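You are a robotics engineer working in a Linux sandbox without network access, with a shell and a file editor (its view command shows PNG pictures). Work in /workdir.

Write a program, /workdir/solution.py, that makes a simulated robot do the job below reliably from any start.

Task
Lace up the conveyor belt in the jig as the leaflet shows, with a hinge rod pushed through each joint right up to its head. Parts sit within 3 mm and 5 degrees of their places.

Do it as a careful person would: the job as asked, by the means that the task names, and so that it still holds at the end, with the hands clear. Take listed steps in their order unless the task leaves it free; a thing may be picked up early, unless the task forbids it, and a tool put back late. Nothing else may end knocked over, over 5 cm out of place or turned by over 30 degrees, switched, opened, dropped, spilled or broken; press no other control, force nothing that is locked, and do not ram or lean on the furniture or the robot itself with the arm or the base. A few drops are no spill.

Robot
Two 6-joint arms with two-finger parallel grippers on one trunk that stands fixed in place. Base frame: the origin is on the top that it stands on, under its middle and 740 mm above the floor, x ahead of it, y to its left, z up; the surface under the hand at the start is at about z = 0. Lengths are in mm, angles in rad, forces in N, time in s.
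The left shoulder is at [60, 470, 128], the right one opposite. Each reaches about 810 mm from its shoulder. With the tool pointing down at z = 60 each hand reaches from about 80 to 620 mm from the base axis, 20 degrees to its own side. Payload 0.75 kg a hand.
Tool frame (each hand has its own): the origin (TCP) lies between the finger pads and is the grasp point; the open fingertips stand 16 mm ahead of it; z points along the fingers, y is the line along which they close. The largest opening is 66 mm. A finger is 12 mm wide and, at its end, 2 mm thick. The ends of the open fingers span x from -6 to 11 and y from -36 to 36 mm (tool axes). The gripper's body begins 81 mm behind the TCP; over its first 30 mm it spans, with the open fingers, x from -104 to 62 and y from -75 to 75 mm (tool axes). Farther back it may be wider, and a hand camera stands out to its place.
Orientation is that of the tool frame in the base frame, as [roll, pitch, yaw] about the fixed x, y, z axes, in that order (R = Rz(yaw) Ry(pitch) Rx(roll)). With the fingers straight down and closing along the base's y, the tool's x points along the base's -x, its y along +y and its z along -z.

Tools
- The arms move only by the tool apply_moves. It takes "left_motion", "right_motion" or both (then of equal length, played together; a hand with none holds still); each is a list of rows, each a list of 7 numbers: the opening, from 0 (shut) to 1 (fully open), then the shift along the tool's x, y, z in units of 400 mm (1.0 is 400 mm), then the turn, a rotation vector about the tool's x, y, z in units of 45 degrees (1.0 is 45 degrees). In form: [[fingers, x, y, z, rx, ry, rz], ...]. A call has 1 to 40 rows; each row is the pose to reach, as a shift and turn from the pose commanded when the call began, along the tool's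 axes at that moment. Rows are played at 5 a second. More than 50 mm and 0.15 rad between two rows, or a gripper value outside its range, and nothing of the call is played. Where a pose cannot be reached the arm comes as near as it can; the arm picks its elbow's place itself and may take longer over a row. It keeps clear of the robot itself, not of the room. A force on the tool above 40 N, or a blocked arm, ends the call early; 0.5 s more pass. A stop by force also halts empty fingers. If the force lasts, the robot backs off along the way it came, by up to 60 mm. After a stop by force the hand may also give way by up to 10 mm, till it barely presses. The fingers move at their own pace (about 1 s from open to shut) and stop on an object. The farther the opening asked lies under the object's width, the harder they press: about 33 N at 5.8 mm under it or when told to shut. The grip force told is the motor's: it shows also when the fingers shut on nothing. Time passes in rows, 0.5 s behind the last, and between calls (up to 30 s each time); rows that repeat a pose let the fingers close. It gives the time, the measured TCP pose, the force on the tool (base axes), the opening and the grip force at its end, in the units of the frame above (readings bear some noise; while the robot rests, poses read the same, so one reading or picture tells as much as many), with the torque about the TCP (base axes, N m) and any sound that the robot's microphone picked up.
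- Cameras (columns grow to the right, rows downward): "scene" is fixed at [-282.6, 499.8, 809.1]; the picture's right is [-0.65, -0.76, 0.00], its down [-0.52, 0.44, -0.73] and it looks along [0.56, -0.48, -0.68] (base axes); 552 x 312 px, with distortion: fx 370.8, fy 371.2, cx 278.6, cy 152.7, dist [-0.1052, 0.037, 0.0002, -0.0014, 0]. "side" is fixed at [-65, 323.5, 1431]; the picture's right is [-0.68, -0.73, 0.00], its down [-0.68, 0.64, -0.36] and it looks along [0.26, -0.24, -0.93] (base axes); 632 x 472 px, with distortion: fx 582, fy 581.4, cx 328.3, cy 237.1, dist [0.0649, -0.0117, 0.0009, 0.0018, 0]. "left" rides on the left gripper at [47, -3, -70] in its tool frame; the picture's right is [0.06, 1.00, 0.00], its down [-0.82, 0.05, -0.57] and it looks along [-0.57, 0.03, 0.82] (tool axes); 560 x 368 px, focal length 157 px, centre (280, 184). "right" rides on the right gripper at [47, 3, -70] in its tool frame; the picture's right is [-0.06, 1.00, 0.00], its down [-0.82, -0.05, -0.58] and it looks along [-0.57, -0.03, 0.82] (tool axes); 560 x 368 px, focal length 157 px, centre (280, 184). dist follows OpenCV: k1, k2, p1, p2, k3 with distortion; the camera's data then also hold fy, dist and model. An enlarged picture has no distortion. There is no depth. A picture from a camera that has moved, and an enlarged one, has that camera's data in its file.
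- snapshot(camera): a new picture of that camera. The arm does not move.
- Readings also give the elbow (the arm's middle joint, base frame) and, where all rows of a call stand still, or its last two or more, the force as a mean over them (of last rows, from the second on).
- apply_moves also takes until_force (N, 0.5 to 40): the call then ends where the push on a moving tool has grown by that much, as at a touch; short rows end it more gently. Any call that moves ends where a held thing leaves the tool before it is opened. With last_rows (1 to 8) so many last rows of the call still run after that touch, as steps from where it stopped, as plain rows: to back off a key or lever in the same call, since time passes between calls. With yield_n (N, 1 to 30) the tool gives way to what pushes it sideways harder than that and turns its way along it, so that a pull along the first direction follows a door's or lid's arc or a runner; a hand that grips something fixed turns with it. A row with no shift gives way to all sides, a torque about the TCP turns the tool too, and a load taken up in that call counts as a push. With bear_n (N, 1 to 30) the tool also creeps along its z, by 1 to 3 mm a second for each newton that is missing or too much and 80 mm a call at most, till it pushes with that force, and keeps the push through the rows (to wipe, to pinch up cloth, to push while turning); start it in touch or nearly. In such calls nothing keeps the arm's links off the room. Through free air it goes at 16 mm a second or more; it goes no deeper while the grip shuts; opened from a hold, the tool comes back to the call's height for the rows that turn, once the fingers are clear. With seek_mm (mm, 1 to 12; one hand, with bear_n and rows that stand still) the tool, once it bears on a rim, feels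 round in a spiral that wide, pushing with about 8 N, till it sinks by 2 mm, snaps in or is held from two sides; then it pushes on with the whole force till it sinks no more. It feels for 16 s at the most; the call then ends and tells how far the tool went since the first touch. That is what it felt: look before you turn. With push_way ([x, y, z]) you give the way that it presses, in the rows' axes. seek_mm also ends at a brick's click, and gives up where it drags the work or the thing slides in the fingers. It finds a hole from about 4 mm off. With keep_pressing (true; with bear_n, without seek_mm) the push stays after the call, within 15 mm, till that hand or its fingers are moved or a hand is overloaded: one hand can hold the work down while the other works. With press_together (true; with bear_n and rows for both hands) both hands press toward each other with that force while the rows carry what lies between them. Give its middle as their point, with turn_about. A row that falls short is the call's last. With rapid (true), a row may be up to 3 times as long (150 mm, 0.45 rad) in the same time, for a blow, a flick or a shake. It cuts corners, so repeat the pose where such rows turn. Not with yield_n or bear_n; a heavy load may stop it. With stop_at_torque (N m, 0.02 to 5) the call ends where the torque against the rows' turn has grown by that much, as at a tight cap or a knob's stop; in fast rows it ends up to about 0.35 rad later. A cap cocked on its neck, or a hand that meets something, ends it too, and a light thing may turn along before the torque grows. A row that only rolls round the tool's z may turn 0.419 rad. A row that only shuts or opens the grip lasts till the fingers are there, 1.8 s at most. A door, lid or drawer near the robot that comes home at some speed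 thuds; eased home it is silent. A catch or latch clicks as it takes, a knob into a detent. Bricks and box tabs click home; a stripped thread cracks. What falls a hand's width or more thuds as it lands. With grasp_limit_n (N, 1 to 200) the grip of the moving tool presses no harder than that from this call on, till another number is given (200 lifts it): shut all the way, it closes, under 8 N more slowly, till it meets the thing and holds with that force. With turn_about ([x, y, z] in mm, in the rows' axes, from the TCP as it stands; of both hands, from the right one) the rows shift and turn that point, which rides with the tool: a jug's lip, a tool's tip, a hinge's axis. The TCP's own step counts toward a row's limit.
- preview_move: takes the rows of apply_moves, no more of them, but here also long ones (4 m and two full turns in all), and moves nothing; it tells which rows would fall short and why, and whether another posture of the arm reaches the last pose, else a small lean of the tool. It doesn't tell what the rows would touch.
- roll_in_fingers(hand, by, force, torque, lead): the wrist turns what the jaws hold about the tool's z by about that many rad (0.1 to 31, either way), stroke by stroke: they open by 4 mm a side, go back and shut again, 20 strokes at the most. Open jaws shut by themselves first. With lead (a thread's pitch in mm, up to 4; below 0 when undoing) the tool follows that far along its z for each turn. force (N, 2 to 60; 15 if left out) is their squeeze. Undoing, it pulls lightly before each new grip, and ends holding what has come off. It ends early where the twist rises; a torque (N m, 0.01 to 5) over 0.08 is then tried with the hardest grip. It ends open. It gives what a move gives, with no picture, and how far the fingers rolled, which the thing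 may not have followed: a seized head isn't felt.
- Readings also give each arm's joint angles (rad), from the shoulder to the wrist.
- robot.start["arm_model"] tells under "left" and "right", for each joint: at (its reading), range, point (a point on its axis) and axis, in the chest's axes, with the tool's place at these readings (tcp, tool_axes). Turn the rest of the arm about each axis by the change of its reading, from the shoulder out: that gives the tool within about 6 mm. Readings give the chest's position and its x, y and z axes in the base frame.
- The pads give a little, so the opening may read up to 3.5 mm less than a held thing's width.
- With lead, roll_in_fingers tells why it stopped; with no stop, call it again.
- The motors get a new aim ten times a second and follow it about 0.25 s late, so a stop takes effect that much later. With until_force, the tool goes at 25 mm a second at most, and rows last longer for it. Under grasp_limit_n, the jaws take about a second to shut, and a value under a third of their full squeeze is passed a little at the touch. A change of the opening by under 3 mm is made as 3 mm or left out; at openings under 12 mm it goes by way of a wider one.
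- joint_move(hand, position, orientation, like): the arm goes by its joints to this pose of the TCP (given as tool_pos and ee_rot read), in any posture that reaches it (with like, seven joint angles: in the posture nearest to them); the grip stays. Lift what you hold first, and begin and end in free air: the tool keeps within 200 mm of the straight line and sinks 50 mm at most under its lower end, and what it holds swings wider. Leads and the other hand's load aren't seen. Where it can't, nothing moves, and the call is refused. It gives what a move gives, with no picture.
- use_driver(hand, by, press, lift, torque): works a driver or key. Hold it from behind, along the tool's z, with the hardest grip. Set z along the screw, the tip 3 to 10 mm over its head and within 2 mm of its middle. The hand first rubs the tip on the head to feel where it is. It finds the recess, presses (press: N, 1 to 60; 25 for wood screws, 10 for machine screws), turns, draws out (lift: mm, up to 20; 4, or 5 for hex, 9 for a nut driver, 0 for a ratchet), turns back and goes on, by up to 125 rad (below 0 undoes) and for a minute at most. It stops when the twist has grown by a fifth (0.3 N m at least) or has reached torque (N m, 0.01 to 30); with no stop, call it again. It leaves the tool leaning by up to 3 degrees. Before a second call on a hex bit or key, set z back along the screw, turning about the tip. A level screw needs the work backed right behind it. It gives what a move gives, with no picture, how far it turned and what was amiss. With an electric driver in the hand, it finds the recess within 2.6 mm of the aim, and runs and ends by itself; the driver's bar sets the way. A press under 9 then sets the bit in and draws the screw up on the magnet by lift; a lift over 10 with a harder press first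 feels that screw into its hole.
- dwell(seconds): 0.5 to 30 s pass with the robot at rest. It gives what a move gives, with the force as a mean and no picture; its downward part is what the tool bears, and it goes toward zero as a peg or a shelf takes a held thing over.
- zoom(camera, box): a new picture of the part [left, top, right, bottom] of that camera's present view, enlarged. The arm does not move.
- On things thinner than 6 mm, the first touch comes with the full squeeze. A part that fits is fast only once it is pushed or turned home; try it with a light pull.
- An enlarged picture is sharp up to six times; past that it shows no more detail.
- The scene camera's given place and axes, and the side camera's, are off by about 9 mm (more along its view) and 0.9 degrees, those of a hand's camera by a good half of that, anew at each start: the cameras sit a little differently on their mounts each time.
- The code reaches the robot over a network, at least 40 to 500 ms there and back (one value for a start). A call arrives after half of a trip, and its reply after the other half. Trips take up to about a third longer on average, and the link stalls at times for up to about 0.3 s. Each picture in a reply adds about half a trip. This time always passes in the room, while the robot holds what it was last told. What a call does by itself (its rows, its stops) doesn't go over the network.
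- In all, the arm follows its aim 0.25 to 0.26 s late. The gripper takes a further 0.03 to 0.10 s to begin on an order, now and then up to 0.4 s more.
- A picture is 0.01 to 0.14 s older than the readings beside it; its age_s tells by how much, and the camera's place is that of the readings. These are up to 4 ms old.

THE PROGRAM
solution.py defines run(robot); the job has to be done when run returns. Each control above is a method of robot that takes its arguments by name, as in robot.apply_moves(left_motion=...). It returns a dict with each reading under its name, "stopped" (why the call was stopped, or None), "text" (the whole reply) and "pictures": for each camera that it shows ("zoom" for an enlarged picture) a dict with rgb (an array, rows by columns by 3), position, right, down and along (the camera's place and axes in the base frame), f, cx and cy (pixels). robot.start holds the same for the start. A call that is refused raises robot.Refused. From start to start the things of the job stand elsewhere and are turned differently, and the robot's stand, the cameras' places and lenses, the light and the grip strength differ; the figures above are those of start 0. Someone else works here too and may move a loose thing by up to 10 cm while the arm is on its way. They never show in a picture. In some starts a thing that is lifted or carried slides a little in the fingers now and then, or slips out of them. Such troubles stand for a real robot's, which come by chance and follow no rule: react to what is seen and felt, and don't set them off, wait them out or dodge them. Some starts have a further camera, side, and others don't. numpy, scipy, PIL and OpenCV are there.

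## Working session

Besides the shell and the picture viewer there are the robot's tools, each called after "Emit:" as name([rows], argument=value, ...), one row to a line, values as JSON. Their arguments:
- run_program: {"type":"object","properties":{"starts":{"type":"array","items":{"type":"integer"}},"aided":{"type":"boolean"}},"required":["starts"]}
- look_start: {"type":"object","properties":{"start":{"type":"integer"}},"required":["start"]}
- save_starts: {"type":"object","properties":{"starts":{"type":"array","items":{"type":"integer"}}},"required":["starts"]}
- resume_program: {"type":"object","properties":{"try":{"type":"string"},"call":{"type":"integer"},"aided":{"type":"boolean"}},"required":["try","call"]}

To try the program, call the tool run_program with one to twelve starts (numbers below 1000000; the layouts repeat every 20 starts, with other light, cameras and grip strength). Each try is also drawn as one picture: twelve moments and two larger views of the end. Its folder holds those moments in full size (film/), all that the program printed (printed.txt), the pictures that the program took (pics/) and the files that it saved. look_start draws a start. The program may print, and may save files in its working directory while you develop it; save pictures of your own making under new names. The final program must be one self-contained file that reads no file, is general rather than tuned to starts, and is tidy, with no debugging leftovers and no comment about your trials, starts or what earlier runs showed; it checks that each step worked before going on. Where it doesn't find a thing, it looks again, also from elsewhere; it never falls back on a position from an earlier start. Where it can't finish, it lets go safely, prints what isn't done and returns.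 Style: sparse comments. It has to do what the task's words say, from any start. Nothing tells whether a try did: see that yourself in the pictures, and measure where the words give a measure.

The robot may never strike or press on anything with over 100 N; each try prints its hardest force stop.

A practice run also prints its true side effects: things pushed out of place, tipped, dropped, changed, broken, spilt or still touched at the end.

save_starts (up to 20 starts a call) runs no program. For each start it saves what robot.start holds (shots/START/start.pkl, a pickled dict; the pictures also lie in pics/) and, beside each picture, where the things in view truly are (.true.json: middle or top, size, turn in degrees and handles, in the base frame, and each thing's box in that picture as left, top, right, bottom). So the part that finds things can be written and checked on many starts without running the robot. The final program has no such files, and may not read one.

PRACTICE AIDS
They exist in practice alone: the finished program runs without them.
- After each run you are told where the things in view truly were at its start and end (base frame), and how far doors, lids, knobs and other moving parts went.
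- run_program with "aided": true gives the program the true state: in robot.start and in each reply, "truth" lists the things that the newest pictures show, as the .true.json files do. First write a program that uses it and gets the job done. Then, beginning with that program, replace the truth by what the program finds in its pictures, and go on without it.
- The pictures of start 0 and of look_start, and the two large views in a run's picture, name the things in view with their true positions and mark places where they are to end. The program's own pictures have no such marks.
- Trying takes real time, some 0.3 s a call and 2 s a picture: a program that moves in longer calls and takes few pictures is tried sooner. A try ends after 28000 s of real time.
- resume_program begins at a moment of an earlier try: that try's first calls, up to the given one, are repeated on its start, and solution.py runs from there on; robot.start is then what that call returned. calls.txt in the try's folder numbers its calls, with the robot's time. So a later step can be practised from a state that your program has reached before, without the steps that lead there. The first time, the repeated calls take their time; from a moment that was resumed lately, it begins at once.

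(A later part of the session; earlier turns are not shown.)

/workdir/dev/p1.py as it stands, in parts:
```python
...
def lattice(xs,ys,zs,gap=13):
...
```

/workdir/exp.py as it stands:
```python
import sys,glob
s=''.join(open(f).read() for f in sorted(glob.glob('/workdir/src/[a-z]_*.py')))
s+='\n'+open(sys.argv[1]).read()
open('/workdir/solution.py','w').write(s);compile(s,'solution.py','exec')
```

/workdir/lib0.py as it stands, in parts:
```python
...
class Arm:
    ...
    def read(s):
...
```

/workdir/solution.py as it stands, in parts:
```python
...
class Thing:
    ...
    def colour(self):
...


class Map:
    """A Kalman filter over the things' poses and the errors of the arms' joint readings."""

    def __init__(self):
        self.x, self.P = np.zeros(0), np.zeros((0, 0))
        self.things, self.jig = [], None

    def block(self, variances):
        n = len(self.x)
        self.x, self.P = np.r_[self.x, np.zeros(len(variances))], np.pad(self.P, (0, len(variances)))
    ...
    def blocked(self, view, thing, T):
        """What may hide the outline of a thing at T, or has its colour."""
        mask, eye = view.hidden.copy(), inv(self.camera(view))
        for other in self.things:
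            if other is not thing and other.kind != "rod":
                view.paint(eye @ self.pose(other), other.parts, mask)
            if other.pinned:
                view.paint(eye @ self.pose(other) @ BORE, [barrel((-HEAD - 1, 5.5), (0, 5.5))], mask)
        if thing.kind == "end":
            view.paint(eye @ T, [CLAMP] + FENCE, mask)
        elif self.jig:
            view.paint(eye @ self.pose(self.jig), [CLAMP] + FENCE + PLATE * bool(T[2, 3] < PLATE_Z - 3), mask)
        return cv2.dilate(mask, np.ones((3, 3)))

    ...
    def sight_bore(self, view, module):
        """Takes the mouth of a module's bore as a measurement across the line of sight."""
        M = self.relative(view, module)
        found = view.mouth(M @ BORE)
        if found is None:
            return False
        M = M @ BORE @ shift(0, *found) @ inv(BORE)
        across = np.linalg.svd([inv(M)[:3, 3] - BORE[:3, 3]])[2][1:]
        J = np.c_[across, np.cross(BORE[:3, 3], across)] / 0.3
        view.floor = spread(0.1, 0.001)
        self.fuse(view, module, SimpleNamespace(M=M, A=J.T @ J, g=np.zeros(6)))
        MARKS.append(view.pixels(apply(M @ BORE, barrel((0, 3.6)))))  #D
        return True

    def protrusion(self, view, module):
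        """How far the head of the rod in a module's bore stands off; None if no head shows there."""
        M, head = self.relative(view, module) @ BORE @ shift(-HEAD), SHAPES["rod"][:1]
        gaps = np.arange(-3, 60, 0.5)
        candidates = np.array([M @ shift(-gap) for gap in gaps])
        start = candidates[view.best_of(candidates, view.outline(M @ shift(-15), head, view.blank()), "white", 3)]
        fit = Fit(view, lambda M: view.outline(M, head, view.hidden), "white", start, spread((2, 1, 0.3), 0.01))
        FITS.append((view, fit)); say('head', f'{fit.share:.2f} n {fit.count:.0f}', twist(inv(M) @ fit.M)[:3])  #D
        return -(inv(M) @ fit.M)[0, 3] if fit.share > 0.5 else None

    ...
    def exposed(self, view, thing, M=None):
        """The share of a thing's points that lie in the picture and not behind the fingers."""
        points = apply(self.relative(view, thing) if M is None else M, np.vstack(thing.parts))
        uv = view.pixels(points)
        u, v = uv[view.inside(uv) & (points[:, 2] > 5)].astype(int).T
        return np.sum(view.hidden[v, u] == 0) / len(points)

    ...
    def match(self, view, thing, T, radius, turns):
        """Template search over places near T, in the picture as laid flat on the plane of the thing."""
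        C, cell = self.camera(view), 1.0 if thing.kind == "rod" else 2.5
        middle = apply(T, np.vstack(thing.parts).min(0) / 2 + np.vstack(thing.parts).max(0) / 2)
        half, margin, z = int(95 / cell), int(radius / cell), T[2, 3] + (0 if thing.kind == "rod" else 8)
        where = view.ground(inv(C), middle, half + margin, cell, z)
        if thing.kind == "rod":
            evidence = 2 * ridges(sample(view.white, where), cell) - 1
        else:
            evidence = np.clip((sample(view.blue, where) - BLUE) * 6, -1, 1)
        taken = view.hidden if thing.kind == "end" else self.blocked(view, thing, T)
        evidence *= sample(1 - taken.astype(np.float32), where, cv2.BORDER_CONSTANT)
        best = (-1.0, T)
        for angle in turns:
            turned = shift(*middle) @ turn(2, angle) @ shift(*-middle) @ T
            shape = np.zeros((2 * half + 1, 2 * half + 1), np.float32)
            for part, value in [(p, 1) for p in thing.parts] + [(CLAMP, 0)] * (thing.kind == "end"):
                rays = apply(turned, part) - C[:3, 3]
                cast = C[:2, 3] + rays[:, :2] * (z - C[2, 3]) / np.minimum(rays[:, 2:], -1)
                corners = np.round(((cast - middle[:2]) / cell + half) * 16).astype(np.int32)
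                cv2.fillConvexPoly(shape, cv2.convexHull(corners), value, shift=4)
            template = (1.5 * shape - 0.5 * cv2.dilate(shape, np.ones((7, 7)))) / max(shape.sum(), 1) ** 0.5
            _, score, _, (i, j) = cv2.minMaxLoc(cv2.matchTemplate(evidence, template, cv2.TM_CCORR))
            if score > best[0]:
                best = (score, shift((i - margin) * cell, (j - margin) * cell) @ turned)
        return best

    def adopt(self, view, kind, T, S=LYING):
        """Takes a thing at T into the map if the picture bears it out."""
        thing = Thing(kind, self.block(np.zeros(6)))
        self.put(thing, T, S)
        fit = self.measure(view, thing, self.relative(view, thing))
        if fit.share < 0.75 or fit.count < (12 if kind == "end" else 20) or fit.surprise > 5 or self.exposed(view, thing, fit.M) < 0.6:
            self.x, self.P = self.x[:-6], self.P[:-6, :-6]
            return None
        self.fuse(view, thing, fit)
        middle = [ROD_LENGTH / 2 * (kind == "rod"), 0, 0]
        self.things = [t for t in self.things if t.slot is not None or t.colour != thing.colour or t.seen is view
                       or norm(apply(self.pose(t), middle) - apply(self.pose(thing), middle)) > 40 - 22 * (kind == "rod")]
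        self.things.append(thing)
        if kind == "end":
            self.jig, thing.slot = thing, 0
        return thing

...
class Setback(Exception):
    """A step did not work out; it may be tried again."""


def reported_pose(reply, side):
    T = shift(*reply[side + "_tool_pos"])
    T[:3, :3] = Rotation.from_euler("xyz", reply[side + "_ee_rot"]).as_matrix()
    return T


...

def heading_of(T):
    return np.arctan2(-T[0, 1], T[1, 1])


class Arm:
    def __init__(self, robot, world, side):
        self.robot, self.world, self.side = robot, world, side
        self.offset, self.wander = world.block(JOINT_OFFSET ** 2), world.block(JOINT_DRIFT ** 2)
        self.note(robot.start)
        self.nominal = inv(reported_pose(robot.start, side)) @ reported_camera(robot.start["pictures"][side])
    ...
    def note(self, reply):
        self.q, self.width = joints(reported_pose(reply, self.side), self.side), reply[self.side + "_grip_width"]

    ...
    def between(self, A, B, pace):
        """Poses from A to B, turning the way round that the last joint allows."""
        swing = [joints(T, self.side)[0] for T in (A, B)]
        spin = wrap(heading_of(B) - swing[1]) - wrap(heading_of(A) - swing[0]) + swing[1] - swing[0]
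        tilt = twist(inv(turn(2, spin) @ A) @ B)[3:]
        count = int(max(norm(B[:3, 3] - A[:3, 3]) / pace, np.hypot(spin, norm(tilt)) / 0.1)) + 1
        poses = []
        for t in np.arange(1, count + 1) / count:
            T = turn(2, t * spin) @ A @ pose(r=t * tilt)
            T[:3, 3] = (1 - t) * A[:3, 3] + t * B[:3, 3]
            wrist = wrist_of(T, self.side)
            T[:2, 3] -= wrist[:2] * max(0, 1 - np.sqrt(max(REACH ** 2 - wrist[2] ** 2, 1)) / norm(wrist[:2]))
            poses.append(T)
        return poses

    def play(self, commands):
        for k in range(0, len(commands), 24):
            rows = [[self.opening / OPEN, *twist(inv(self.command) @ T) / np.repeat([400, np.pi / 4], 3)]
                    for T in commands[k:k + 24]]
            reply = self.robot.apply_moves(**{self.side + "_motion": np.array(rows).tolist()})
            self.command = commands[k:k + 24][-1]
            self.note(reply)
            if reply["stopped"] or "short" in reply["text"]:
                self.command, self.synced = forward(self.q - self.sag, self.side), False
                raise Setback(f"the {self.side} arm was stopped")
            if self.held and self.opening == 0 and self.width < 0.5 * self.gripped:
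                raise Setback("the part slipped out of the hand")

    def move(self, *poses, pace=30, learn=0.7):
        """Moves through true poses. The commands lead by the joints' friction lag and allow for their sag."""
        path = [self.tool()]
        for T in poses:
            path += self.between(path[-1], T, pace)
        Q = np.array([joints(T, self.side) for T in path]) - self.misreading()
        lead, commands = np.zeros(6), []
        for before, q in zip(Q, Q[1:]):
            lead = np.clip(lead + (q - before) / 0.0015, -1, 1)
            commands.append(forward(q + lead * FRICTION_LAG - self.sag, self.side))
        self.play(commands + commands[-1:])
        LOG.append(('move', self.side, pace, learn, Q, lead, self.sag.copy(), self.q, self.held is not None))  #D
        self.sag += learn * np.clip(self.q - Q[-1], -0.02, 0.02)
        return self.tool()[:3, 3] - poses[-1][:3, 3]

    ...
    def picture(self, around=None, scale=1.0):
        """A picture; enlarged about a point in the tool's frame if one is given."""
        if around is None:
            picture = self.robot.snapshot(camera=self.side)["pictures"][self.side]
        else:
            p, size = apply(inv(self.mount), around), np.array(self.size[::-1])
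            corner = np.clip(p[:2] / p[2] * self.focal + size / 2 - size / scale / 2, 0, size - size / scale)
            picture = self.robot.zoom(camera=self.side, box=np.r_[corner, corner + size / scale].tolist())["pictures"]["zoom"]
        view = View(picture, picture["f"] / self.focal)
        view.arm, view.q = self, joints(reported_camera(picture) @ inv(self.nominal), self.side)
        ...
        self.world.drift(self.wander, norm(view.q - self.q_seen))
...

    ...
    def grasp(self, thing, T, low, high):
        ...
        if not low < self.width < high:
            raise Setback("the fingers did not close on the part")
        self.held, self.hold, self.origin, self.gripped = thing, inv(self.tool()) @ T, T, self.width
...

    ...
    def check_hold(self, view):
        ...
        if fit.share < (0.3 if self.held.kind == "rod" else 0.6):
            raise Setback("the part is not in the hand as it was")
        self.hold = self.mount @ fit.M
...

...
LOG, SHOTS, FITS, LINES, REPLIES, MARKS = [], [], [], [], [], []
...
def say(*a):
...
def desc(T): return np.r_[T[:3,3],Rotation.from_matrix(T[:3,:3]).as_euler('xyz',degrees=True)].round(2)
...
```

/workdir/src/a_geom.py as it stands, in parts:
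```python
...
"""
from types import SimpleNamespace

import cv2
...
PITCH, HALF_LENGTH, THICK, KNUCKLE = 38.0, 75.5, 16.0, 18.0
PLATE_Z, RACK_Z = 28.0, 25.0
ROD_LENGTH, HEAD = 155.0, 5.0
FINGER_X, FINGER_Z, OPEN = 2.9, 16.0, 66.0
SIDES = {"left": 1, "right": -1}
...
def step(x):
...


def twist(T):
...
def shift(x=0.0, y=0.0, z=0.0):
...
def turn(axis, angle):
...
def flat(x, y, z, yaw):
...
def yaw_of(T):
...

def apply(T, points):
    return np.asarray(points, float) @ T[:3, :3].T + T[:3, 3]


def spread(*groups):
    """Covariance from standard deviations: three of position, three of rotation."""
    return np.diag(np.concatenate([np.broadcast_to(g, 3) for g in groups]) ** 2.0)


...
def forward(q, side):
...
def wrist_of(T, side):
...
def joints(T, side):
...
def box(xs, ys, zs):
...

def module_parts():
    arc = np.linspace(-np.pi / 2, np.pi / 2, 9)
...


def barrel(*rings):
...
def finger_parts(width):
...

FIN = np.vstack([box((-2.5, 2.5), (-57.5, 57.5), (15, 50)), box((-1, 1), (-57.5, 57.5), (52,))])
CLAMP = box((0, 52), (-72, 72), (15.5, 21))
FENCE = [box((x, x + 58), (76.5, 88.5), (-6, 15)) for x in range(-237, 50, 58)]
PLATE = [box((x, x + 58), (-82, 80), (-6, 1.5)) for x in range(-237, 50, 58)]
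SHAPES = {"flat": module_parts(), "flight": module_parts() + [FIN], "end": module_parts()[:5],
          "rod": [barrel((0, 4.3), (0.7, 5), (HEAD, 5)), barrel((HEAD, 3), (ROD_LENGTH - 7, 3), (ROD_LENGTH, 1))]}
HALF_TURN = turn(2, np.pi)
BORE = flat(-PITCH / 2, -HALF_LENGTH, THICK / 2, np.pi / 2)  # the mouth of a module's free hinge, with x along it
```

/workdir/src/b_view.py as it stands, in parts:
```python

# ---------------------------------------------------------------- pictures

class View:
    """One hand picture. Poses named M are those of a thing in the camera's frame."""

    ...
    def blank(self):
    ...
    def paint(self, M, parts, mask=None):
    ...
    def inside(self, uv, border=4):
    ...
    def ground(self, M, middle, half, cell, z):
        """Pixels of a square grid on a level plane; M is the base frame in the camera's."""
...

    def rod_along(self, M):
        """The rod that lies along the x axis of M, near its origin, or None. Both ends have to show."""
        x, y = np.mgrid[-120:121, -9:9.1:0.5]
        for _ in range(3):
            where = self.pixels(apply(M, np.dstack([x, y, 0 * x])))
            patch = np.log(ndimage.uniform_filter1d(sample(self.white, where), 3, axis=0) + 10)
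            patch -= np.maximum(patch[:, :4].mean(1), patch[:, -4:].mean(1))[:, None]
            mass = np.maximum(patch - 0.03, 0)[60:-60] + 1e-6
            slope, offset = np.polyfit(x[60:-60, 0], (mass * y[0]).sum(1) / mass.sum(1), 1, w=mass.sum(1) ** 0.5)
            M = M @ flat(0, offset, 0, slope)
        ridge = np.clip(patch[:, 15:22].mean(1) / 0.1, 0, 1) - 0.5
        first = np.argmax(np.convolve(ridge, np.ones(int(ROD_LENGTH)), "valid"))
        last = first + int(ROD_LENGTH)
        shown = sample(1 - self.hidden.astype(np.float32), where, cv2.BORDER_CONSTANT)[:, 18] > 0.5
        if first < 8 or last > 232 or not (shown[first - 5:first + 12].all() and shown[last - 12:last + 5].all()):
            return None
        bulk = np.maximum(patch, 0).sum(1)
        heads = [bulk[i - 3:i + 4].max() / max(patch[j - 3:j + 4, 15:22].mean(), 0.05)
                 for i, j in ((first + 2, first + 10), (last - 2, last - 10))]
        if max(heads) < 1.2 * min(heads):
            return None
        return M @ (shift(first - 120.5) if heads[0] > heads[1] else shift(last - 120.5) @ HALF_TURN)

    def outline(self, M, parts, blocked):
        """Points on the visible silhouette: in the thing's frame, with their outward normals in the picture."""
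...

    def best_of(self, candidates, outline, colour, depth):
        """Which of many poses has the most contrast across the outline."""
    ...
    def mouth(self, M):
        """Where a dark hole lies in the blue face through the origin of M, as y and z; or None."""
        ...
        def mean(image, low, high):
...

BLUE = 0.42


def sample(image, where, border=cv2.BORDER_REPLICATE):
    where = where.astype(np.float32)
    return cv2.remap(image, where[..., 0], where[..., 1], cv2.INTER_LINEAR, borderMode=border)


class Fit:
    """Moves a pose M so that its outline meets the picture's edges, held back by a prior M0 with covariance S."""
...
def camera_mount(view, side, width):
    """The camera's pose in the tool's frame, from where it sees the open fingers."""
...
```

```bash
cd /workdir && cp -r src src_bak2
python - <<'E'
import re
p='/workdir/src/a_geom.py';s=open(p).read()
s=s.replace('''from types import SimpleNamespace
''','''from functools import lru_cache
from itertools import product
from types import SimpleNamespace
''')
s=s.replace('''def apply(T, points):''','''def heading_of(T):
    return np.arctan2(-T[0, 1], T[1, 1])


def wrap(angle):
    return (angle + np.pi) % (2 * np.pi) - np.pi


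def apply(T, points):''')
s=s.replace('''def module_parts():''','''def lattice(*spans, gap=13.0):
    return box(*(np.linspace(a, b, int((b - a) / gap + 1.99)) for a, b in spans))


def module_parts():''')
s=s.replace('''FIN = np.vstack''','''@lru_cache
def hand_points(opening):
    z = np.arange(16, -75, -10.0)

    def along(values):
        return np.interp(-z, (-16, 5, 22, 45, 74), values)

    fingers = [np.c_[along(x), s * (opening / 2 + along(y)), z] for s in (1, -1)
               for x in ((-2, -10, -16, -24, -28), (8, 12, 14, 18, 28)) for y in ((0, 0, 3, 6, 6), (2, 11, 20, 30, 42))]
    return np.vstack(fingers + [PALM])


def post_gap(points, middle, stack):
    """Least distance from points to a stack of upright cylinders, each given by its radius and top."""
    radius, top = np.transpose(stack)
    out, above = norm(points[:, :2] - middle, axis=1)[:, None] - radius, points[:, 2:] - top
    return np.min(np.hypot(np.maximum(out, 0), np.maximum(above, 0)) + np.minimum(np.maximum(out, above), 0))


def box_gap(points, low, high):
    """Least distance from points to a box; below zero inside it."""
    gap = np.maximum(low - points, points - high)
    return np.min(norm(np.maximum(gap, 0), axis=1) + np.minimum(gap.max(1), 0))


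def body_gap(points):
    """Least distance from points to the robot's mast and to the arms' feet."""
    return min(post_gap(points, (0, 0), ((58, 33), (30, 102), (12, 999))),
               *(post_gap(points, (60, 470 * s), ((107, 85), (72, 102), (30, 999))) for s in (1, -1)))


PALM = np.vstack([lattice((-25, 25), (-75, 75), (-81, -81)), lattice((-104, -40), (-23, 23), (-111, -81), gap=16),
                  lattice((38, 62), (-23, 23), (-81, -62), gap=20), box((-35, 35), (-35, 35), (-200, -130))])
FIN = np.vstack''')
s=s.replace('''HALF_TURN =''','''SLAB = lattice((-27, 27), (-HALF_LENGTH, HALF_LENGTH), (0, THICK), gap=16)
HULLS = {"flat": [SLAB], "flight": [SLAB, lattice((-2.5, 2.5), (-57.5, 57.5), (52, 52))], "end": [SLAB],
         "rod": [lattice((0, ROD_LENGTH), (-4, 4), (-4, 4))]}
HALF_TURN =''')
open(p,'w').write(s)

p='/workdir/src/b_view.py';s=open(p).read()
a=s.index('    def rod_along');b=s.index('    def outline')
s=s[:a]+'''    def rod_along(self, M):
        """The head and the tip of a rod that lies along the x axis of M, or None. Both ends have to show."""
        x, y = np.mgrid[-130:131, -9:9.1:0.5]
        for _ in range(3):
            where = self.pixels(apply(M, np.dstack([x, y, 0 * x])))
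            patch = np.log(ndimage.uniform_filter1d(sample(self.white, where), 3, axis=0) + 10)
            patch -= np.maximum(patch[:, :4].mean(1), patch[:, -4:].mean(1))[:, None]
            mass = np.maximum(patch - 0.03, 0)[70:-70] + 1e-6
            slope, offset = np.polyfit(x[70:-70, 0], (mass * y[0]).sum(1) / mass.sum(1), 1, w=mass.sum(1) ** 0.5)
            M = M @ flat(0, offset, 0, slope)
        total = np.cumsum(np.clip(patch[:, 15:22].mean(1) / 0.1, 0, 1) - 0.5)
        _, first, last = max((total[i + n] - total[i], i + 1, i + n + 1) for n in range(135, 181) for i in range(260 - n))
        shown = sample(1 - self.hidden.astype(np.float32), where, cv2.BORDER_CONSTANT)[:, 18] > 0.5
        if first < 8 or last > 252 or not (shown[first - 5:first + 12].all() and shown[last - 12:last + 5].all()):
            return None
        bulk = np.maximum(patch, 0).sum(1)
        heads = [bulk[i - 3:i + 4].max() / max(patch[j - 3:j + 4, 15:22].mean(), 0.05)
                 for i, j in ((first + 3, first + 11), (last - 3, last - 11))]
        if max(heads) < 1.2 * min(heads):
            return None
        ends = apply(M, [[first - 130.5, 0, 0], [last - 130.5, 0, 0]])
        return ends if heads[0] > heads[1] else ends[::-1]

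'''+s[b:]
s=s.replace('''

BLUE = 0.42
''','''
''',1).replace('''def sample(''','''def sample(''').replace('''class View:''','''BLUE = 0.42


class View:''')
s=s.replace('\n\n\n\ndef sample','\n\n\ndef sample')
open(p,'w').write(s)
E
cat > src/c_map.py <<'E'


# ---------------------------------------------------------------- the map

LYING = spread((40, 40, 0.3), (0.003, 0.003, 0.2))
RACKED = spread((30, 30, 0.3), (0.001, 0.004, 0.1))
FALLEN = {"blue": spread(8, 0.12), "white": spread((15, 15, 10), (0.001, 0.1, 0.1))}
JOINT_OFFSET = np.array([.025, .04, .04, .06, .06, .05])
JOINT_DRIFT = np.array([.005, .009, .009, .010, .010, .010])


def ridges(white, cell):
    brush = cv2.getStructuringElement(cv2.MORPH_ELLIPSE, (int(7.5 / cell) * 2 + 1,) * 2)
    return np.clip(cv2.morphologyEx(np.log(cv2.blur(white, (3, 3)) + 10), cv2.MORPH_TOPHAT, brush) / 0.15, 0, 1)


def resting(kind, roll, pitch=0.0):
    """The pose of a module that is rolled about its length and touches the ground."""
    T = turn(0, pitch) @ turn(1, roll) @ shift(z=-THICK / 2)
    return shift(z=-apply(T, np.vstack(SHAPES[kind]))[:, 2].min()) @ T


class Thing:
    def __init__(self, kind, block=None):
        self.kind, self.block, self.base = kind, block, np.eye(4)
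        self.slot, self.fin, self.seen, self.pinned = None, 0.0, None, False
        self.colour, self.middle = ("white", [ROD_LENGTH / 2, 0, 0]) if kind == "rod" else ("blue", [0, 0, THICK / 2])

    @property
    def parts(self):
        return SHAPES[self.kind]

    @property
    def hull(self):
        """A flat module is given room for a fin until it has been seen to have none."""
        return HULLS["flight" if self.kind == "flat" and self.slot is None and self.fin > -10 else self.kind]


class Map:
    """A Kalman filter over the things' poses and the errors of the arms' joint readings."""

    def __init__(self):
        self.x, self.P = np.zeros(0), np.zeros((0, 0))
        self.things, self.jig, self.falls = [], None, []

    def block(self, variances):
        n = len(self.x)
        self.x, self.P = np.r_[self.x, np.zeros(len(variances))], np.pad(self.P, (0, len(variances)))
        self.P[n:, n:] = np.diag(variances)
        return np.arange(n, len(self.x))

    def put(self, thing, T, S, beside=None):
        """Sets a thing's pose; beside another thing, it shares that one's error."""
        b = thing.block
        thing.base, self.x[b], self.P[b], self.P[:, b] = T, 0, 0, 0
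        if beside:
            A = inv(self.pose(beside)) @ T
            J = np.transpose([twist(inv(A) @ step(e) @ A) for e in 1e-5 * np.eye(6)]) / 1e-5
            self.P[b] = J @ self.P[beside.block]
            self.P[:, b] = self.P[:, beside.block] @ J.T
        self.loosen(thing, S)

    def loosen(self, thing, S):
        self.P[np.ix_(thing.block, thing.block)] += S

    def drift(self, block, travel):
        keep = np.exp(-0.02 - travel / 1.5)
        self.x[block] *= keep
        self.P[block] *= keep
        self.P[:, block] *= keep
        self.P[block, block] += JOINT_DRIFT ** 2 * (1 - keep ** 2)

    def pose(self, thing):
        return thing.base @ step(self.x[thing.block])

    def middle(self, thing):
        return apply(self.pose(thing), thing.middle)

    def camera(self, view):
        return view.arm.tool(view.q) @ view.arm.mount

    def relative(self, view, thing):
        return inv(self.camera(view)) @ self.pose(thing)

    def floor_at(self, p):
        x, y, _ = apply(inv(self.pose(self.jig)), p) if self.jig else (np.inf, 0, 0)
        return PLATE_Z if -237 < x < 55 and -82 < y < 88 else 0.0

    def near_fall(self, p):
        return any(norm(p[:2] - place[:2]) < 200 for place in self.falls)

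    # ------------------------------------------------------------ room

    def terrain(self, skip=None):
        """Boxes that stand on the table and cover what lies on it, each with the base frame in its own."""
        boxes = []
        for thing in self.things:
            if thing is not skip:
                T = self.pose(thing)
                level = inv(flat(T[0, 3], T[1, 3], 0, yaw_of(T) if thing.kind == "rod" else heading_of(T)))
                for points in (apply(level @ T, part) for part in thing.hull):
                    boxes.append((level, np.r_[points.min(0)[:2], -30], points.max(0)))
        if self.jig:
            J = inv(self.pose(self.jig))
            boxes += [(J, [-237, 76.5, -60], [55, 89, 15]), (J, [0, -72, -60], [55, 72, 23])]
            if skip is None or apply(self.pose(skip), skip.hull[0])[:, 2].min() < PLATE_Z - 4:
                boxes.append((J, [-237, -82, -60], [55, 89, 1]))
        return boxes

    def backdrop_gap(self, points):
        """Room before the leaflet and the wall. Their places are only known roughly, so it counts for less."""
        if not self.jig:
            return np.inf
        points = apply(inv(self.pose(self.jig)), points)
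        leaflet = box_gap(apply(inv(shift(55, 0, -PLATE_Z) @ turn(1, 0.47)), points), [0, -350, 0], [200, 195, 300])
        return 8 + 0.3 * min(leaflet, 250 - points[:, 0].max())

    def gap(self, points, terrain):
        return min(self.backdrop_gap(points), body_gap(points) + 8,
                   *(box_gap(apply(frame, points), low, high) for frame, low, high in terrain))

    @staticmethod
    def rise(points, terrain, floor):
        """How far points have to be lifted to pass over everything."""
        lifts = [0.0, floor - points[:, 2].min()]
        for frame, low, high in terrain:
            local = apply(frame, points)
            over = np.all((local > np.subtract(low, 16)) & (local < np.add(high, 16)), axis=1)
            lifts.append(high[2] + 13 - local[over, 2].min(initial=np.inf))
        return max(lifts)

    # ------------------------------------------------------------ measuring

    def linearise(self, view, thing):
        M, H = self.relative(view, thing), np.zeros((6, len(self.x)))
        back = inv(M)
        for i in np.r_[view.arm.offset, thing.block]:
            self.x[i] += 1e-5
            H[:, i] = twist(back @ self.relative(view, thing)) / 1e-5
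            self.x[i] -= 1e-5
        H[:, view.arm.wander] = H[:, view.arm.offset]
        return M, H

    def blocked(self, view, thing, T):
        """What may hide the outline of a thing at T, or has its colour."""
        mask, eye = view.hidden.copy(), inv(self.camera(view))
        fallen = thing.slot is None and self.near_fall(T[:3, 3])
        for other in self.things:
            if other is not thing and other.kind != "rod" and not (fallen and thing.kind == "rod"):
                view.paint(eye @ self.pose(other), other.parts, mask)
            if other.pinned:
                view.paint(eye @ self.pose(other) @ BORE, [barrel((-HEAD - 1, 5.5), (0, 5.5))], mask)
        if thing.kind == "end":
            view.paint(eye @ T, [CLAMP] + FENCE, mask)
        elif self.jig and not (fallen and apply(T, thing.hull[0])[:, 2].max() > PLATE_Z + 3):
            view.paint(eye @ self.pose(self.jig), [CLAMP] + FENCE + PLATE * bool(T[2, 3] < PLATE_Z - 3), mask)
        return cv2.dilate(mask, np.ones((3, 3)))

    def measure(self, view, thing, start=None):
        M, H = self.linearise(view, thing)
        view.floor = spread(0.1 + 0.001 * norm(M[:3, 3]), 0.003)
        S = H @ self.P @ H.T + view.floor
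        blocked = self.blocked(view, thing, self.pose(thing))
        reach = np.clip(2.5 * np.sqrt(np.trace(S[:3, :3])) * view.f[0] / norm(M[:3, 3]) / np.sqrt(view.scale), 5, 10)
        reaches = (5, 4, 3, 2) if start is not None else (reach, reach, 4, 3, 2)
        return Fit(view, lambda M: view.outline(M, thing.parts, blocked), thing.colour, M, S, start, reaches)

    def fuse(self, view, thing, fit):
        soften = inv(np.eye(6) + fit.A @ view.floor)
        A, g, x0 = soften @ fit.A, soften @ fit.g, self.x.copy()
        for _ in range(3):
            M, H = self.linearise(view, thing)
            gain = self.P @ H.T @ inv(np.eye(6) + A @ H @ self.P @ H.T)
            self.x = x0 + gain @ (g - A @ (twist(inv(fit.M) @ M) + H @ (x0 - self.x)))
        self.P -= gain @ A @ H @ self.P
        self.P = (self.P + self.P.T) / 2
        thing.seen = view
        if thing.kind in ("flat", "flight") and thing.slot is None:
            self.tell_kind(view, thing, fit.M)

    def sight_bore(self, view, module):
        """Takes the mouth of a module's bore as a measurement across the line of sight."""
        M = self.relative(view, module)
        found = view.mouth(M @ BORE)
        if found is None:
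            return False
        M = M @ BORE @ shift(0, *found) @ inv(BORE)
        across = np.linalg.svd([inv(M)[:3, 3] - BORE[:3, 3]])[2][1:]
        J = np.c_[across, np.cross(BORE[:3, 3], across)] / 0.3
        view.floor = spread(0.1, 0.001)
        self.fuse(view, module, SimpleNamespace(M=M, A=J.T @ J, g=np.zeros(6)))
        MARKS.append(view.pixels(apply(M @ BORE, barrel((0, 3.6)))))  #D
        return True

    def protrusion(self, view, module):
        """How far the head of the rod in a module's bore stands off; None if no head shows there."""
        M, head = self.relative(view, module) @ BORE @ shift(-HEAD), SHAPES["rod"][:1]
        gaps = np.arange(-3, 60, 0.5)
        candidates = np.array([M @ shift(-gap) for gap in gaps])
        start = candidates[view.best_of(candidates, view.outline(M @ shift(-15), head, view.blank()), "white", 3)]
        fit = Fit(view, lambda M: view.outline(M, head, view.hidden), "white", start, spread((2, 1, 0.3), 0.01))
        FITS.append((view, fit)); say('head', f'{fit.share:.2f} n {fit.count:.0f}', twist(inv(M) @ fit.M)[:3])  #D
        return -(inv(M) @ fit.M)[0, 3] if fit.share > 0.5 else None

    def tell_kind(self, view, thing, M):
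        body = cv2.dilate(view.paint(M, SHAPES["flat"]), np.ones((4, 4))) | self.blocked(view, thing, self.pose(thing))
        fin = (view.paint(M, [FIN]) > 0) & (body == 0)
        thing.fin += np.clip(np.sum(np.where(view.blue[fin] > BLUE, 1, -1)) / view.scale ** 2, -100, 100)
        if abs(thing.fin) > 10:
            thing.kind = "flight" if thing.fin > 0 else "flat"

    def exposed(self, view, thing, M=None):
        """The share of a thing's points that lie in the picture and not behind the fingers."""
        points = apply(self.relative(view, thing) if M is None else M, np.vstack(thing.parts))
        uv = view.pixels(points)
        u, v = uv[view.inside(uv) & (points[:, 2] > 5)].astype(int).T
        return np.sum(view.hidden[v, u] == 0) / len(points)

    def track(self, view, thing):
        if self.exposed(view, thing) < 0.25 or norm(self.relative(view, thing)[:3, 3]) > 520:
            return
        fit = self.measure(view, thing)
        if fit.share and not (fit.share > 0.75 and fit.surprise < 5):
            start = self.match(view, thing, self.pose(thing), 22, np.radians([-6, -3, 0, 3, 6]))[1]
            fit = self.measure(view, thing, inv(self.camera(view)) @ start)
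        if fit.share > 0.62 and fit.count > 10 and fit.surprise < 6:
            self.fuse(view, thing, fit)

    # ------------------------------------------------------------ finding

    def match(self, view, thing, T, radius, turns):
        """Template search over places near T, in the picture as laid flat on the plane of the thing."""
        C, cell, middle = self.camera(view), 1.0 if thing.kind == "rod" else 2.5, apply(T, thing.middle)
        half, margin, z = int(100 / cell), int(radius / cell), middle[2]
        where = view.ground(inv(C), middle, half + margin, cell, z)
        if thing.kind == "rod":
            evidence = 2 * ridges(sample(view.white, where), cell) - 1
        else:
            evidence = np.clip((sample(view.blue, where) - BLUE) * 6, -1, 1)
        taken = view.hidden if thing.kind == "end" else self.blocked(view, thing, T)
        evidence *= sample(1 - taken.astype(np.float32), where, cv2.BORDER_CONSTANT)
        best = (-1.0, T)
        for angle in turns:
            turned = shift(*middle) @ turn(2, angle) @ shift(*-middle) @ T
            shape = np.zeros((2 * half + 1, 2 * half + 1), np.float32)
            for part, value in [(p, 1) for p in thing.parts] + [(CLAMP, 0)] * (thing.kind == "end"):
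                rays = apply(turned, part) - C[:3, 3]
                cast = C[:2, 3] + rays[:, :2] * (z - C[2, 3]) / np.minimum(rays[:, 2:], -1)
                corners = np.round(((cast - middle[:2]) / cell + half) * 16).astype(np.int32)
                cv2.fillConvexPoly(shape, cv2.convexHull(corners), value, shift=4)
            template = (1.5 * shape - 0.5 * cv2.dilate(shape, np.ones((7, 7)))) / max(shape.sum(), 1) ** 0.5
            _, score, _, (i, j) = cv2.minMaxLoc(cv2.matchTemplate(evidence, template, cv2.TM_CCORR))
            if score > best[0]:
                best = (score, shift((i - margin) * cell, (j - margin) * cell) @ turned)
        return best

    def adopt(self, view, kind, T, S):
        """Takes a thing at T into the map if the picture bears it out."""
        thing = Thing(kind, self.block(np.zeros(6)))
        self.put(thing, T, S)
        fit = self.measure(view, thing, self.relative(view, thing))
        if (fit.share < 0.75 or fit.count < (12 if kind == "end" else 20) or fit.surprise > 5
                or self.exposed(view, thing, fit.M) < 0.6):
            self.x, self.P = self.x[:-6], self.P[:-6, :-6]
            return False
        self.fuse(view, thing, fit)
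        self.things = [t for t in self.things if t.slot is not None or t.colour != thing.colour or t.seen is view
                       or norm(self.middle(t) - self.middle(thing)) > (18 if kind == "rod" else 40)]
        self.things.append(thing)
        if kind == "end":
            self.jig, thing.slot = thing, 0
        return True

    def fresh_patch(self, view, tried):
        """The nearest blue patch that nothing in the map explains: its pixels, place and area."""
        C, known, patches = self.camera(view), view.hidden | tried, []
        for thing in self.things:
            if thing.kind != "rod" and (thing.seen is view or thing.slot is not None):
                view.paint(self.relative(view, thing), thing.parts, known)
        fresh = (view.blue > BLUE) & (cv2.dilate(known, np.ones((7, 7))) == 0)
        count, labels, stats, centres = cv2.connectedComponentsWithStats(fresh.astype(np.uint8))
        for k in range(1, count):
            ray = C[:3, :3] @ np.r_[(centres[k] - view.centre) / view.f, 1]
            depth = (10 - C[2, 3]) / min(ray[2], -1e-3)
            p = C[:3, 3] + depth * ray
            area = stats[k, cv2.CC_STAT_AREA] * (depth / view.f[0]) ** 2
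            if area > 1000 and -ray[2] > 0.6 * norm(ray) and -100 < p[0] < 720 and abs(p[1]) < 600:
                patches.append((depth * norm(ray), k, p, area))
        if patches:
            _, k, p, area = min(patches)
            return labels == k, p, area

    def discover_modules(self, view):
        tried = view.blank()
        for _ in range(10):
            patch = self.fresh_patch(view, tried)
            if patch is None:
                return
            pixels, p, area = patch
            options = []
            for kind in ("flat", "flight") + ("end",) * (self.jig is None):
                turns = np.radians(np.arange(-40, 41, 5) if kind == "end" else np.arange(0, 180, 7.5))
                T = flat(p[0], p[1], PLATE_Z if kind == "end" else self.floor_at(p), 0)
                options.append((*self.match(view, Thing(kind), T, 50 if area < 12000 else 110, turns), kind))
            options.sort(key=lambda o: -o[0])
            if self.near_fall(p):
                found = self.adopt(view, *self.fallen_module(view, options[0][1]), FALLEN["blue"])
            else:
                found = any(self.adopt(view, kind, T, LYING) for _, T, kind in options[:2])
            if not found:
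                tried[pixels] = 1

    def fallen_module(self, view, level):
        """The kind and pose of a module near a level guess, which may lean, stand on edge or lie on its back."""
        C, options, fits = self.camera(view), [], []
        turns = np.radians([a + b for a in (0, 180) for b in (-14, -7, 0, 7, 14)])
        for kind, roll, pitch in product(("flat", "flight"), np.radians(np.arange(0, 181, 30)), (0, 0.24, -0.24)):
            if kind == "flat" or roll < 2.2:
                options.append((*self.match(view, Thing(kind), level @ resting(kind, roll, pitch), 40, turns), kind))
        for _, T, kind in sorted(options, key=lambda o: -o[0])[:10]:
            blocked = self.blocked(view, Thing(kind), T)
            fit = Fit(view, lambda M: view.outline(M, SHAPES[kind], blocked), "blue", inv(C) @ T, spread(12, 0.2),
                      reaches=(8, 6, 4, 3, 2))
            fits.append((fit.count * fit.share ** 3, kind, C @ fit.M))
            say('   fallen', kind, desc(T).round(), desc(C @ fit.M).round(), f'{_:.1f} {fit.share:.2f} {fit.count:.0f}')  #D
        return max(fits, key=lambda f: f[0])[1:]

    def discover_rods(self, view):
        C, half, cell = self.camera(view), 170, 1.5
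        middle = C[:3, 3] + 0.25 * (C[2, 3] - RACK_Z) * C[:3, 2]
        where = view.ground(inv(C), middle, half, cell, RACK_Z)
        known = view.hidden.copy()
        for thing in self.things:
            if thing.kind == "rod" and thing.seen is view:
                view.paint(self.relative(view, thing), thing.parts, known)
        free = sample(1 - cv2.dilate(known, np.ones((5, 5))).astype(np.float32), where, cv2.BORDER_CONSTANT)
        evidence = ridges(sample(view.white, where), cell) * free
        score, angles = np.zeros_like(evidence), np.zeros_like(evidence)
        for angle in np.arange(0, 180, 2.0):
            warp = cv2.getRotationMatrix2D((half, half), angle, 1)
            level = cv2.warpAffine(evidence, warp, evidence.shape)
            line, longer = (cv2.blur(level, (n, 3), borderType=cv2.BORDER_CONSTANT) for n in (101, 131))
            line -= 0.6 * (131 * longer - 101 * line) / 30 + (np.roll(line, 6, 0) + np.roll(line, -6, 0)) / 2
            line = cv2.warpAffine(line, warp, evidence.shape, flags=cv2.INTER_LINEAR | cv2.WARP_INVERSE_MAP)
            angles[line > score], score = angle, np.maximum(score, line)
        found = []
        while score.max() > 0.45 and len(found) < 8:
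            at = np.array(cv2.minMaxLoc(score)[3])
            angle = np.radians(angles[at[1], at[0]])
            found.append(view.rod_along(inv(C) @ flat(*middle[:2] + (at - half) * cell, RACK_Z, angle)))
            ends = at + np.outer([80, -80], [np.cos(angle), np.sin(angle)])
            cv2.line(score, *map(tuple, ends.astype(int).tolist()), 0, 14)
        for ends in (ends for ends in found if ends is not None):
            C = self.camera(view)
            rays = ends @ C[:3, :3].T
            rays *= (RACK_Z - C[2, 3]) / rays[:, 2:]
            fallen = self.near_fall(C[:3, 3] + rays.mean(0))
            head, tip = C[:3, 3] + rays * (ROD_LENGTH / norm(rays[1] - rays[0]) if fallen else 1)
            T = flat(*(head + tip) / 2, np.arctan2(*(tip - head)[1::-1])) @ shift(-ROD_LENGTH / 2)
            self.adopt(view, "rod", T, FALLEN["white"] if fallen else RACKED)
E
cat > src/d_arm.py <<'E'


# ---------------------------------------------------------------- the arms

FRICTION_LAG = np.array([4, 9, 6, 2.5, 2, 5]) * 1e-3
REACH = 600.0


class Setback(Exception):
    """A step did not work out; it may be tried again."""


def reported_pose(reply, side):
    T = shift(*reply[side + "_tool_pos"])
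    T[:3, :3] = Rotation.from_euler("xyz", reply[side + "_ee_rot"]).as_matrix()
    return T


def reported_camera(picture):
    T = shift(*picture["position"])
    T[:3, :3] = Rotation.from_matrix(np.transpose([picture[k] for k in ("right", "down", "along")])).as_matrix()
    return T


class Arm:
    def __init__(self, robot, world, side):
        self.robot, self.world, self.side = robot, world, side
        self.offset, self.wander = world.block(JOINT_OFFSET ** 2), world.block(JOINT_DRIFT ** 2)
        self.note(robot.start)
        picture = robot.start["pictures"][side]
        self.nominal = inv(reported_pose(robot.start, side)) @ reported_camera(picture)
        self.focal, self.size = picture["f"], picture["rgb"].shape[:2]
        self.mount, self.q_seen = self.nominal, self.q
        self.command, self.synced = forward(self.q, side), False
        self.sag, self.opening = np.array([0, 0.012, 0, 0, 0, 0]), OPEN
        self.held = self.hold = self.origin = self.gripped = None

    def note(self, reply):
        self.q, self.width = joints(reported_pose(reply, self.side), self.side), reply[self.side + "_grip_width"]

    def misreading(self):
        return self.world.x[self.offset] + self.world.x[self.wander]

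    def tool(self, q=None):
        """The tool's true pose, as far as the pictures have shown it."""
        return forward((self.q if q is None else q) + self.misreading(), self.side)

    def body(self):
        hand = hand_points(round(self.gripped if self.held else self.opening))
        return np.vstack([hand, apply(self.hold, np.vstack(HULLS[self.held.kind]))]) if self.held else hand

    def slack(self, T):
        """How far a pose is from the arm's limits and from the robot's own body, roughly in mm."""
        q, wrist = joints(T, self.side) - self.misreading() - self.sag, wrist_of(T, self.side)
        forearm = np.outer(np.linspace(0.5, 1, 12), wrist[:2]) + [60, 470 * SIDES[self.side]]
        return min(REACH - norm(wrist), norm(wrist[:2]) - 110, norm(forearm, axis=1).min() - 55,
                   200 * min(1.19 - q[1], 3.0 - q[2], 2.14 - q[4], q[4] - 0.3, 2.97 - abs(q[5])),
                   body_gap(apply(forward(q, self.side), hand_points(36))) - 2)

    def between(self, A, B, pace):
        """Poses from A to B, turning the way round that the last joint allows."""
        swing = [joints(T, self.side)[0] for T in (A, B)]
        spin = wrap(heading_of(B) - swing[1]) - wrap(heading_of(A) - swing[0]) + swing[1] - swing[0]
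        tilt = twist(inv(turn(2, spin) @ A) @ B)[3:]
        count = int(max(norm(B[:3, 3] - A[:3, 3]) / pace, np.hypot(spin, norm(tilt)) / min(0.1, pace / 250 + 0.01))) + 1
        poses = []
        for t in np.arange(1, count + 1) / count:
            T = turn(2, t * spin) @ A @ pose(r=t * tilt)
            T[:3, 3] = (1 - t) * A[:3, 3] + t * B[:3, 3]
            wrist = wrist_of(T, self.side)
            T[:2, 3] -= wrist[:2] * max(0, 1 - np.sqrt(max(REACH ** 2 - wrist[2] ** 2, 1)) / norm(wrist[:2]))
            poses.append(T)
        return poses

    def path(self, poses, pace):
        path = [self.tool()]
        for T in poses:
            path += self.between(path[-1], T, pace)
        return path

    def play(self, commands):
        for k in range(0, len(commands), 24):
            rows = [[self.opening / OPEN, *twist(inv(self.command) @ T) / np.repeat([400, np.pi / 4], 3)]
                    for T in commands[k:k + 24]]
            reply = self.robot.apply_moves(**{self.side + "_motion": np.array(rows).tolist()})
            self.command = commands[k:k + 24][-1]
            self.note(reply)
            if reply["stopped"] or "short" in reply["text"]:
                self.command, self.synced = forward(self.q, self.side), False
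            if self.held and ("left the tool" in reply["text"] or self.width < 0.5 * self.gripped):
                self.gripped = np.inf
                raise Setback("the part slipped out of the hand")
            if reply["stopped"] or "short" in reply["text"]:
                raise Setback(f"the {self.side} arm was stopped")

    def move(self, *poses, pace=30, learn=0.7):
        """Moves through true poses. The commands lead by the joints' friction lag and allow for their sag."""
        Q = np.array([joints(T, self.side) for T in self.path(poses, pace)]) - self.misreading()
        lead, commands = np.zeros(6), []
        for before, q in zip(Q, Q[1:]):
            lead = np.clip(lead + (q - before) / 0.0015, -1, 1)
            commands.append(forward(q + lead * FRICTION_LAG - self.sag, self.side))
        self.play(commands + commands[-1:])
        LOG.append(('move', self.side, pace, learn, Q, lead, self.sag.copy(), self.q, self.held is not None))  #D
        self.sag += learn * np.clip(self.q - Q[-1], -0.02, 0.02)
        return self.tool()[:3, 3] - poses[-1][:3, 3]

    def synchronise(self):
        """Rows count from the commanded pose, which only an absolute move makes known exactly."""
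        if not self.synced:
            target = forward(self.q - self.sag, self.side)
            angles = Rotation.from_matrix(target[:3, :3]).as_euler("xyz")
            try:
                self.note(self.robot.joint_move(hand=self.side, position=target[:3, 3].tolist(), orientation=angles.tolist()))
                self.command, self.synced = target, True
            except self.robot.Refused:
                pass

    def fingers(self, opening):
        self.opening = opening
        self.play([self.command] * 2)

    def picture(self, around=None, scale=1.0):
        """A picture; enlarged about a point in the tool's frame if one is given."""
        if around is None:
            picture = self.robot.snapshot(camera=self.side)["pictures"][self.side]
        else:
            p, size = apply(inv(self.mount), around), np.array(self.size[::-1])
            corner = np.clip(p[:2] / p[2] * self.focal + size / 2 - size / scale / 2, 0, size - size / scale)
            picture = self.robot.zoom(camera=self.side, box=np.r_[corner, corner + size / scale].tolist())["pictures"]["zoom"]
        view = View(picture, picture["f"] / self.focal)
        view.arm, view.q = self, joints(reported_camera(picture) @ inv(self.nominal), self.side)
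        view.hidden = cv2.dilate(view.paint(inv(self.mount), finger_parts(self.width)), np.ones((3, 3)))
        self.world.drift(self.wander, norm(view.q - self.q_seen))
        self.q_seen = view.q
        SHOTS.append((view, picture))  #D
        return view

    def calibrate(self):
        self.mount, share = camera_mount(self.picture([0, 0, 0], 2.3), self.side, self.width)
        return share > 0.8

    def grasp(self, thing, T, low, high):
        """Shuts the fingers on a thing that lies at T; the width tells whether they have it."""
        self.fingers(0)
        say('width', self.width)  #D
        if not low < self.width < high:
            self.fingers(high + 10)
            raise Setback("the fingers did not close on the part")
        self.held, self.hold, self.origin, self.gripped = thing, inv(self.tool()) @ T, self.world.pose(thing), self.width
        if thing.kind == "rod":
            self.hold[1, 3] -= apply(self.hold, [ROD_GRIP_AT, 0, 0])[1]
        self.world.things.remove(thing)

    def release(self, opening):
        self.held = None
        self.fingers(opening)

    def check_hold(self, view):
        """Measures where the held thing sits in the hand; it may have slid or swung in the fingers."""
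        thing, M0 = self.held, inv(self.mount) @ self.hold
        if thing.kind == "rod":
            S, reaches, hidden, needed = spread((3, 1, 1.5), (0.001, 0.04, 0.012)), (10, 8, 5, 3, 2), view.hidden, 0.3
        else:
            S, reaches, hidden, needed = spread(3, 0.05), (12, 8, 5, 3, 2), view.hidden.copy(), 0.6
            for other in self.world.things:
                if other.kind != "rod":
                    view.paint(self.world.relative(view, other), other.parts, hidden)

        def fitted(M):
            return Fit(view, lambda M: view.outline(M, thing.parts, hidden), thing.colour, M, S, reaches=reaches)

        fit = fitted(M0)
        if fit.share < 0.8:
            pivot = shift(FINGER_X, 0, FINGER_Z - 4)
            swung = [fitted(inv(self.mount) @ pivot @ turn(1, a) @ inv(pivot) @ self.hold) for a in (-0.45, -0.3, -0.15, 0.15, 0.3, 0.45)]
            fit = max([fit] + [f for f in swung if f.share > fit.share + 0.15], key=lambda f: f.count * f.share)
        say('hold', f'{fit.share:.2f} n {fit.count:.0f}', twist(inv(M0) @ fit.M) * [1, 1, 1, 57, 57, 57], 'w', self.width); FITS.append((view, fit))  #D
        if fit.share < needed:
            raise Setback("the part is not in the hand as it was")
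        self.hold = self.mount @ fit.M

    def mask_held(self, view):
        view.hidden = view.hidden | cv2.dilate(view.paint(inv(self.mount) @ self.hold, self.held.parts), np.ones((3, 3)))
E
sed -i 's/^ROD_LENGTH, HEAD = 155.0, 5.0/ROD_LENGTH, HEAD, ROD_GRIP_AT = 155.0, 5.0, 15.5/' src/a_geom.py
```

```text
(no output)
```

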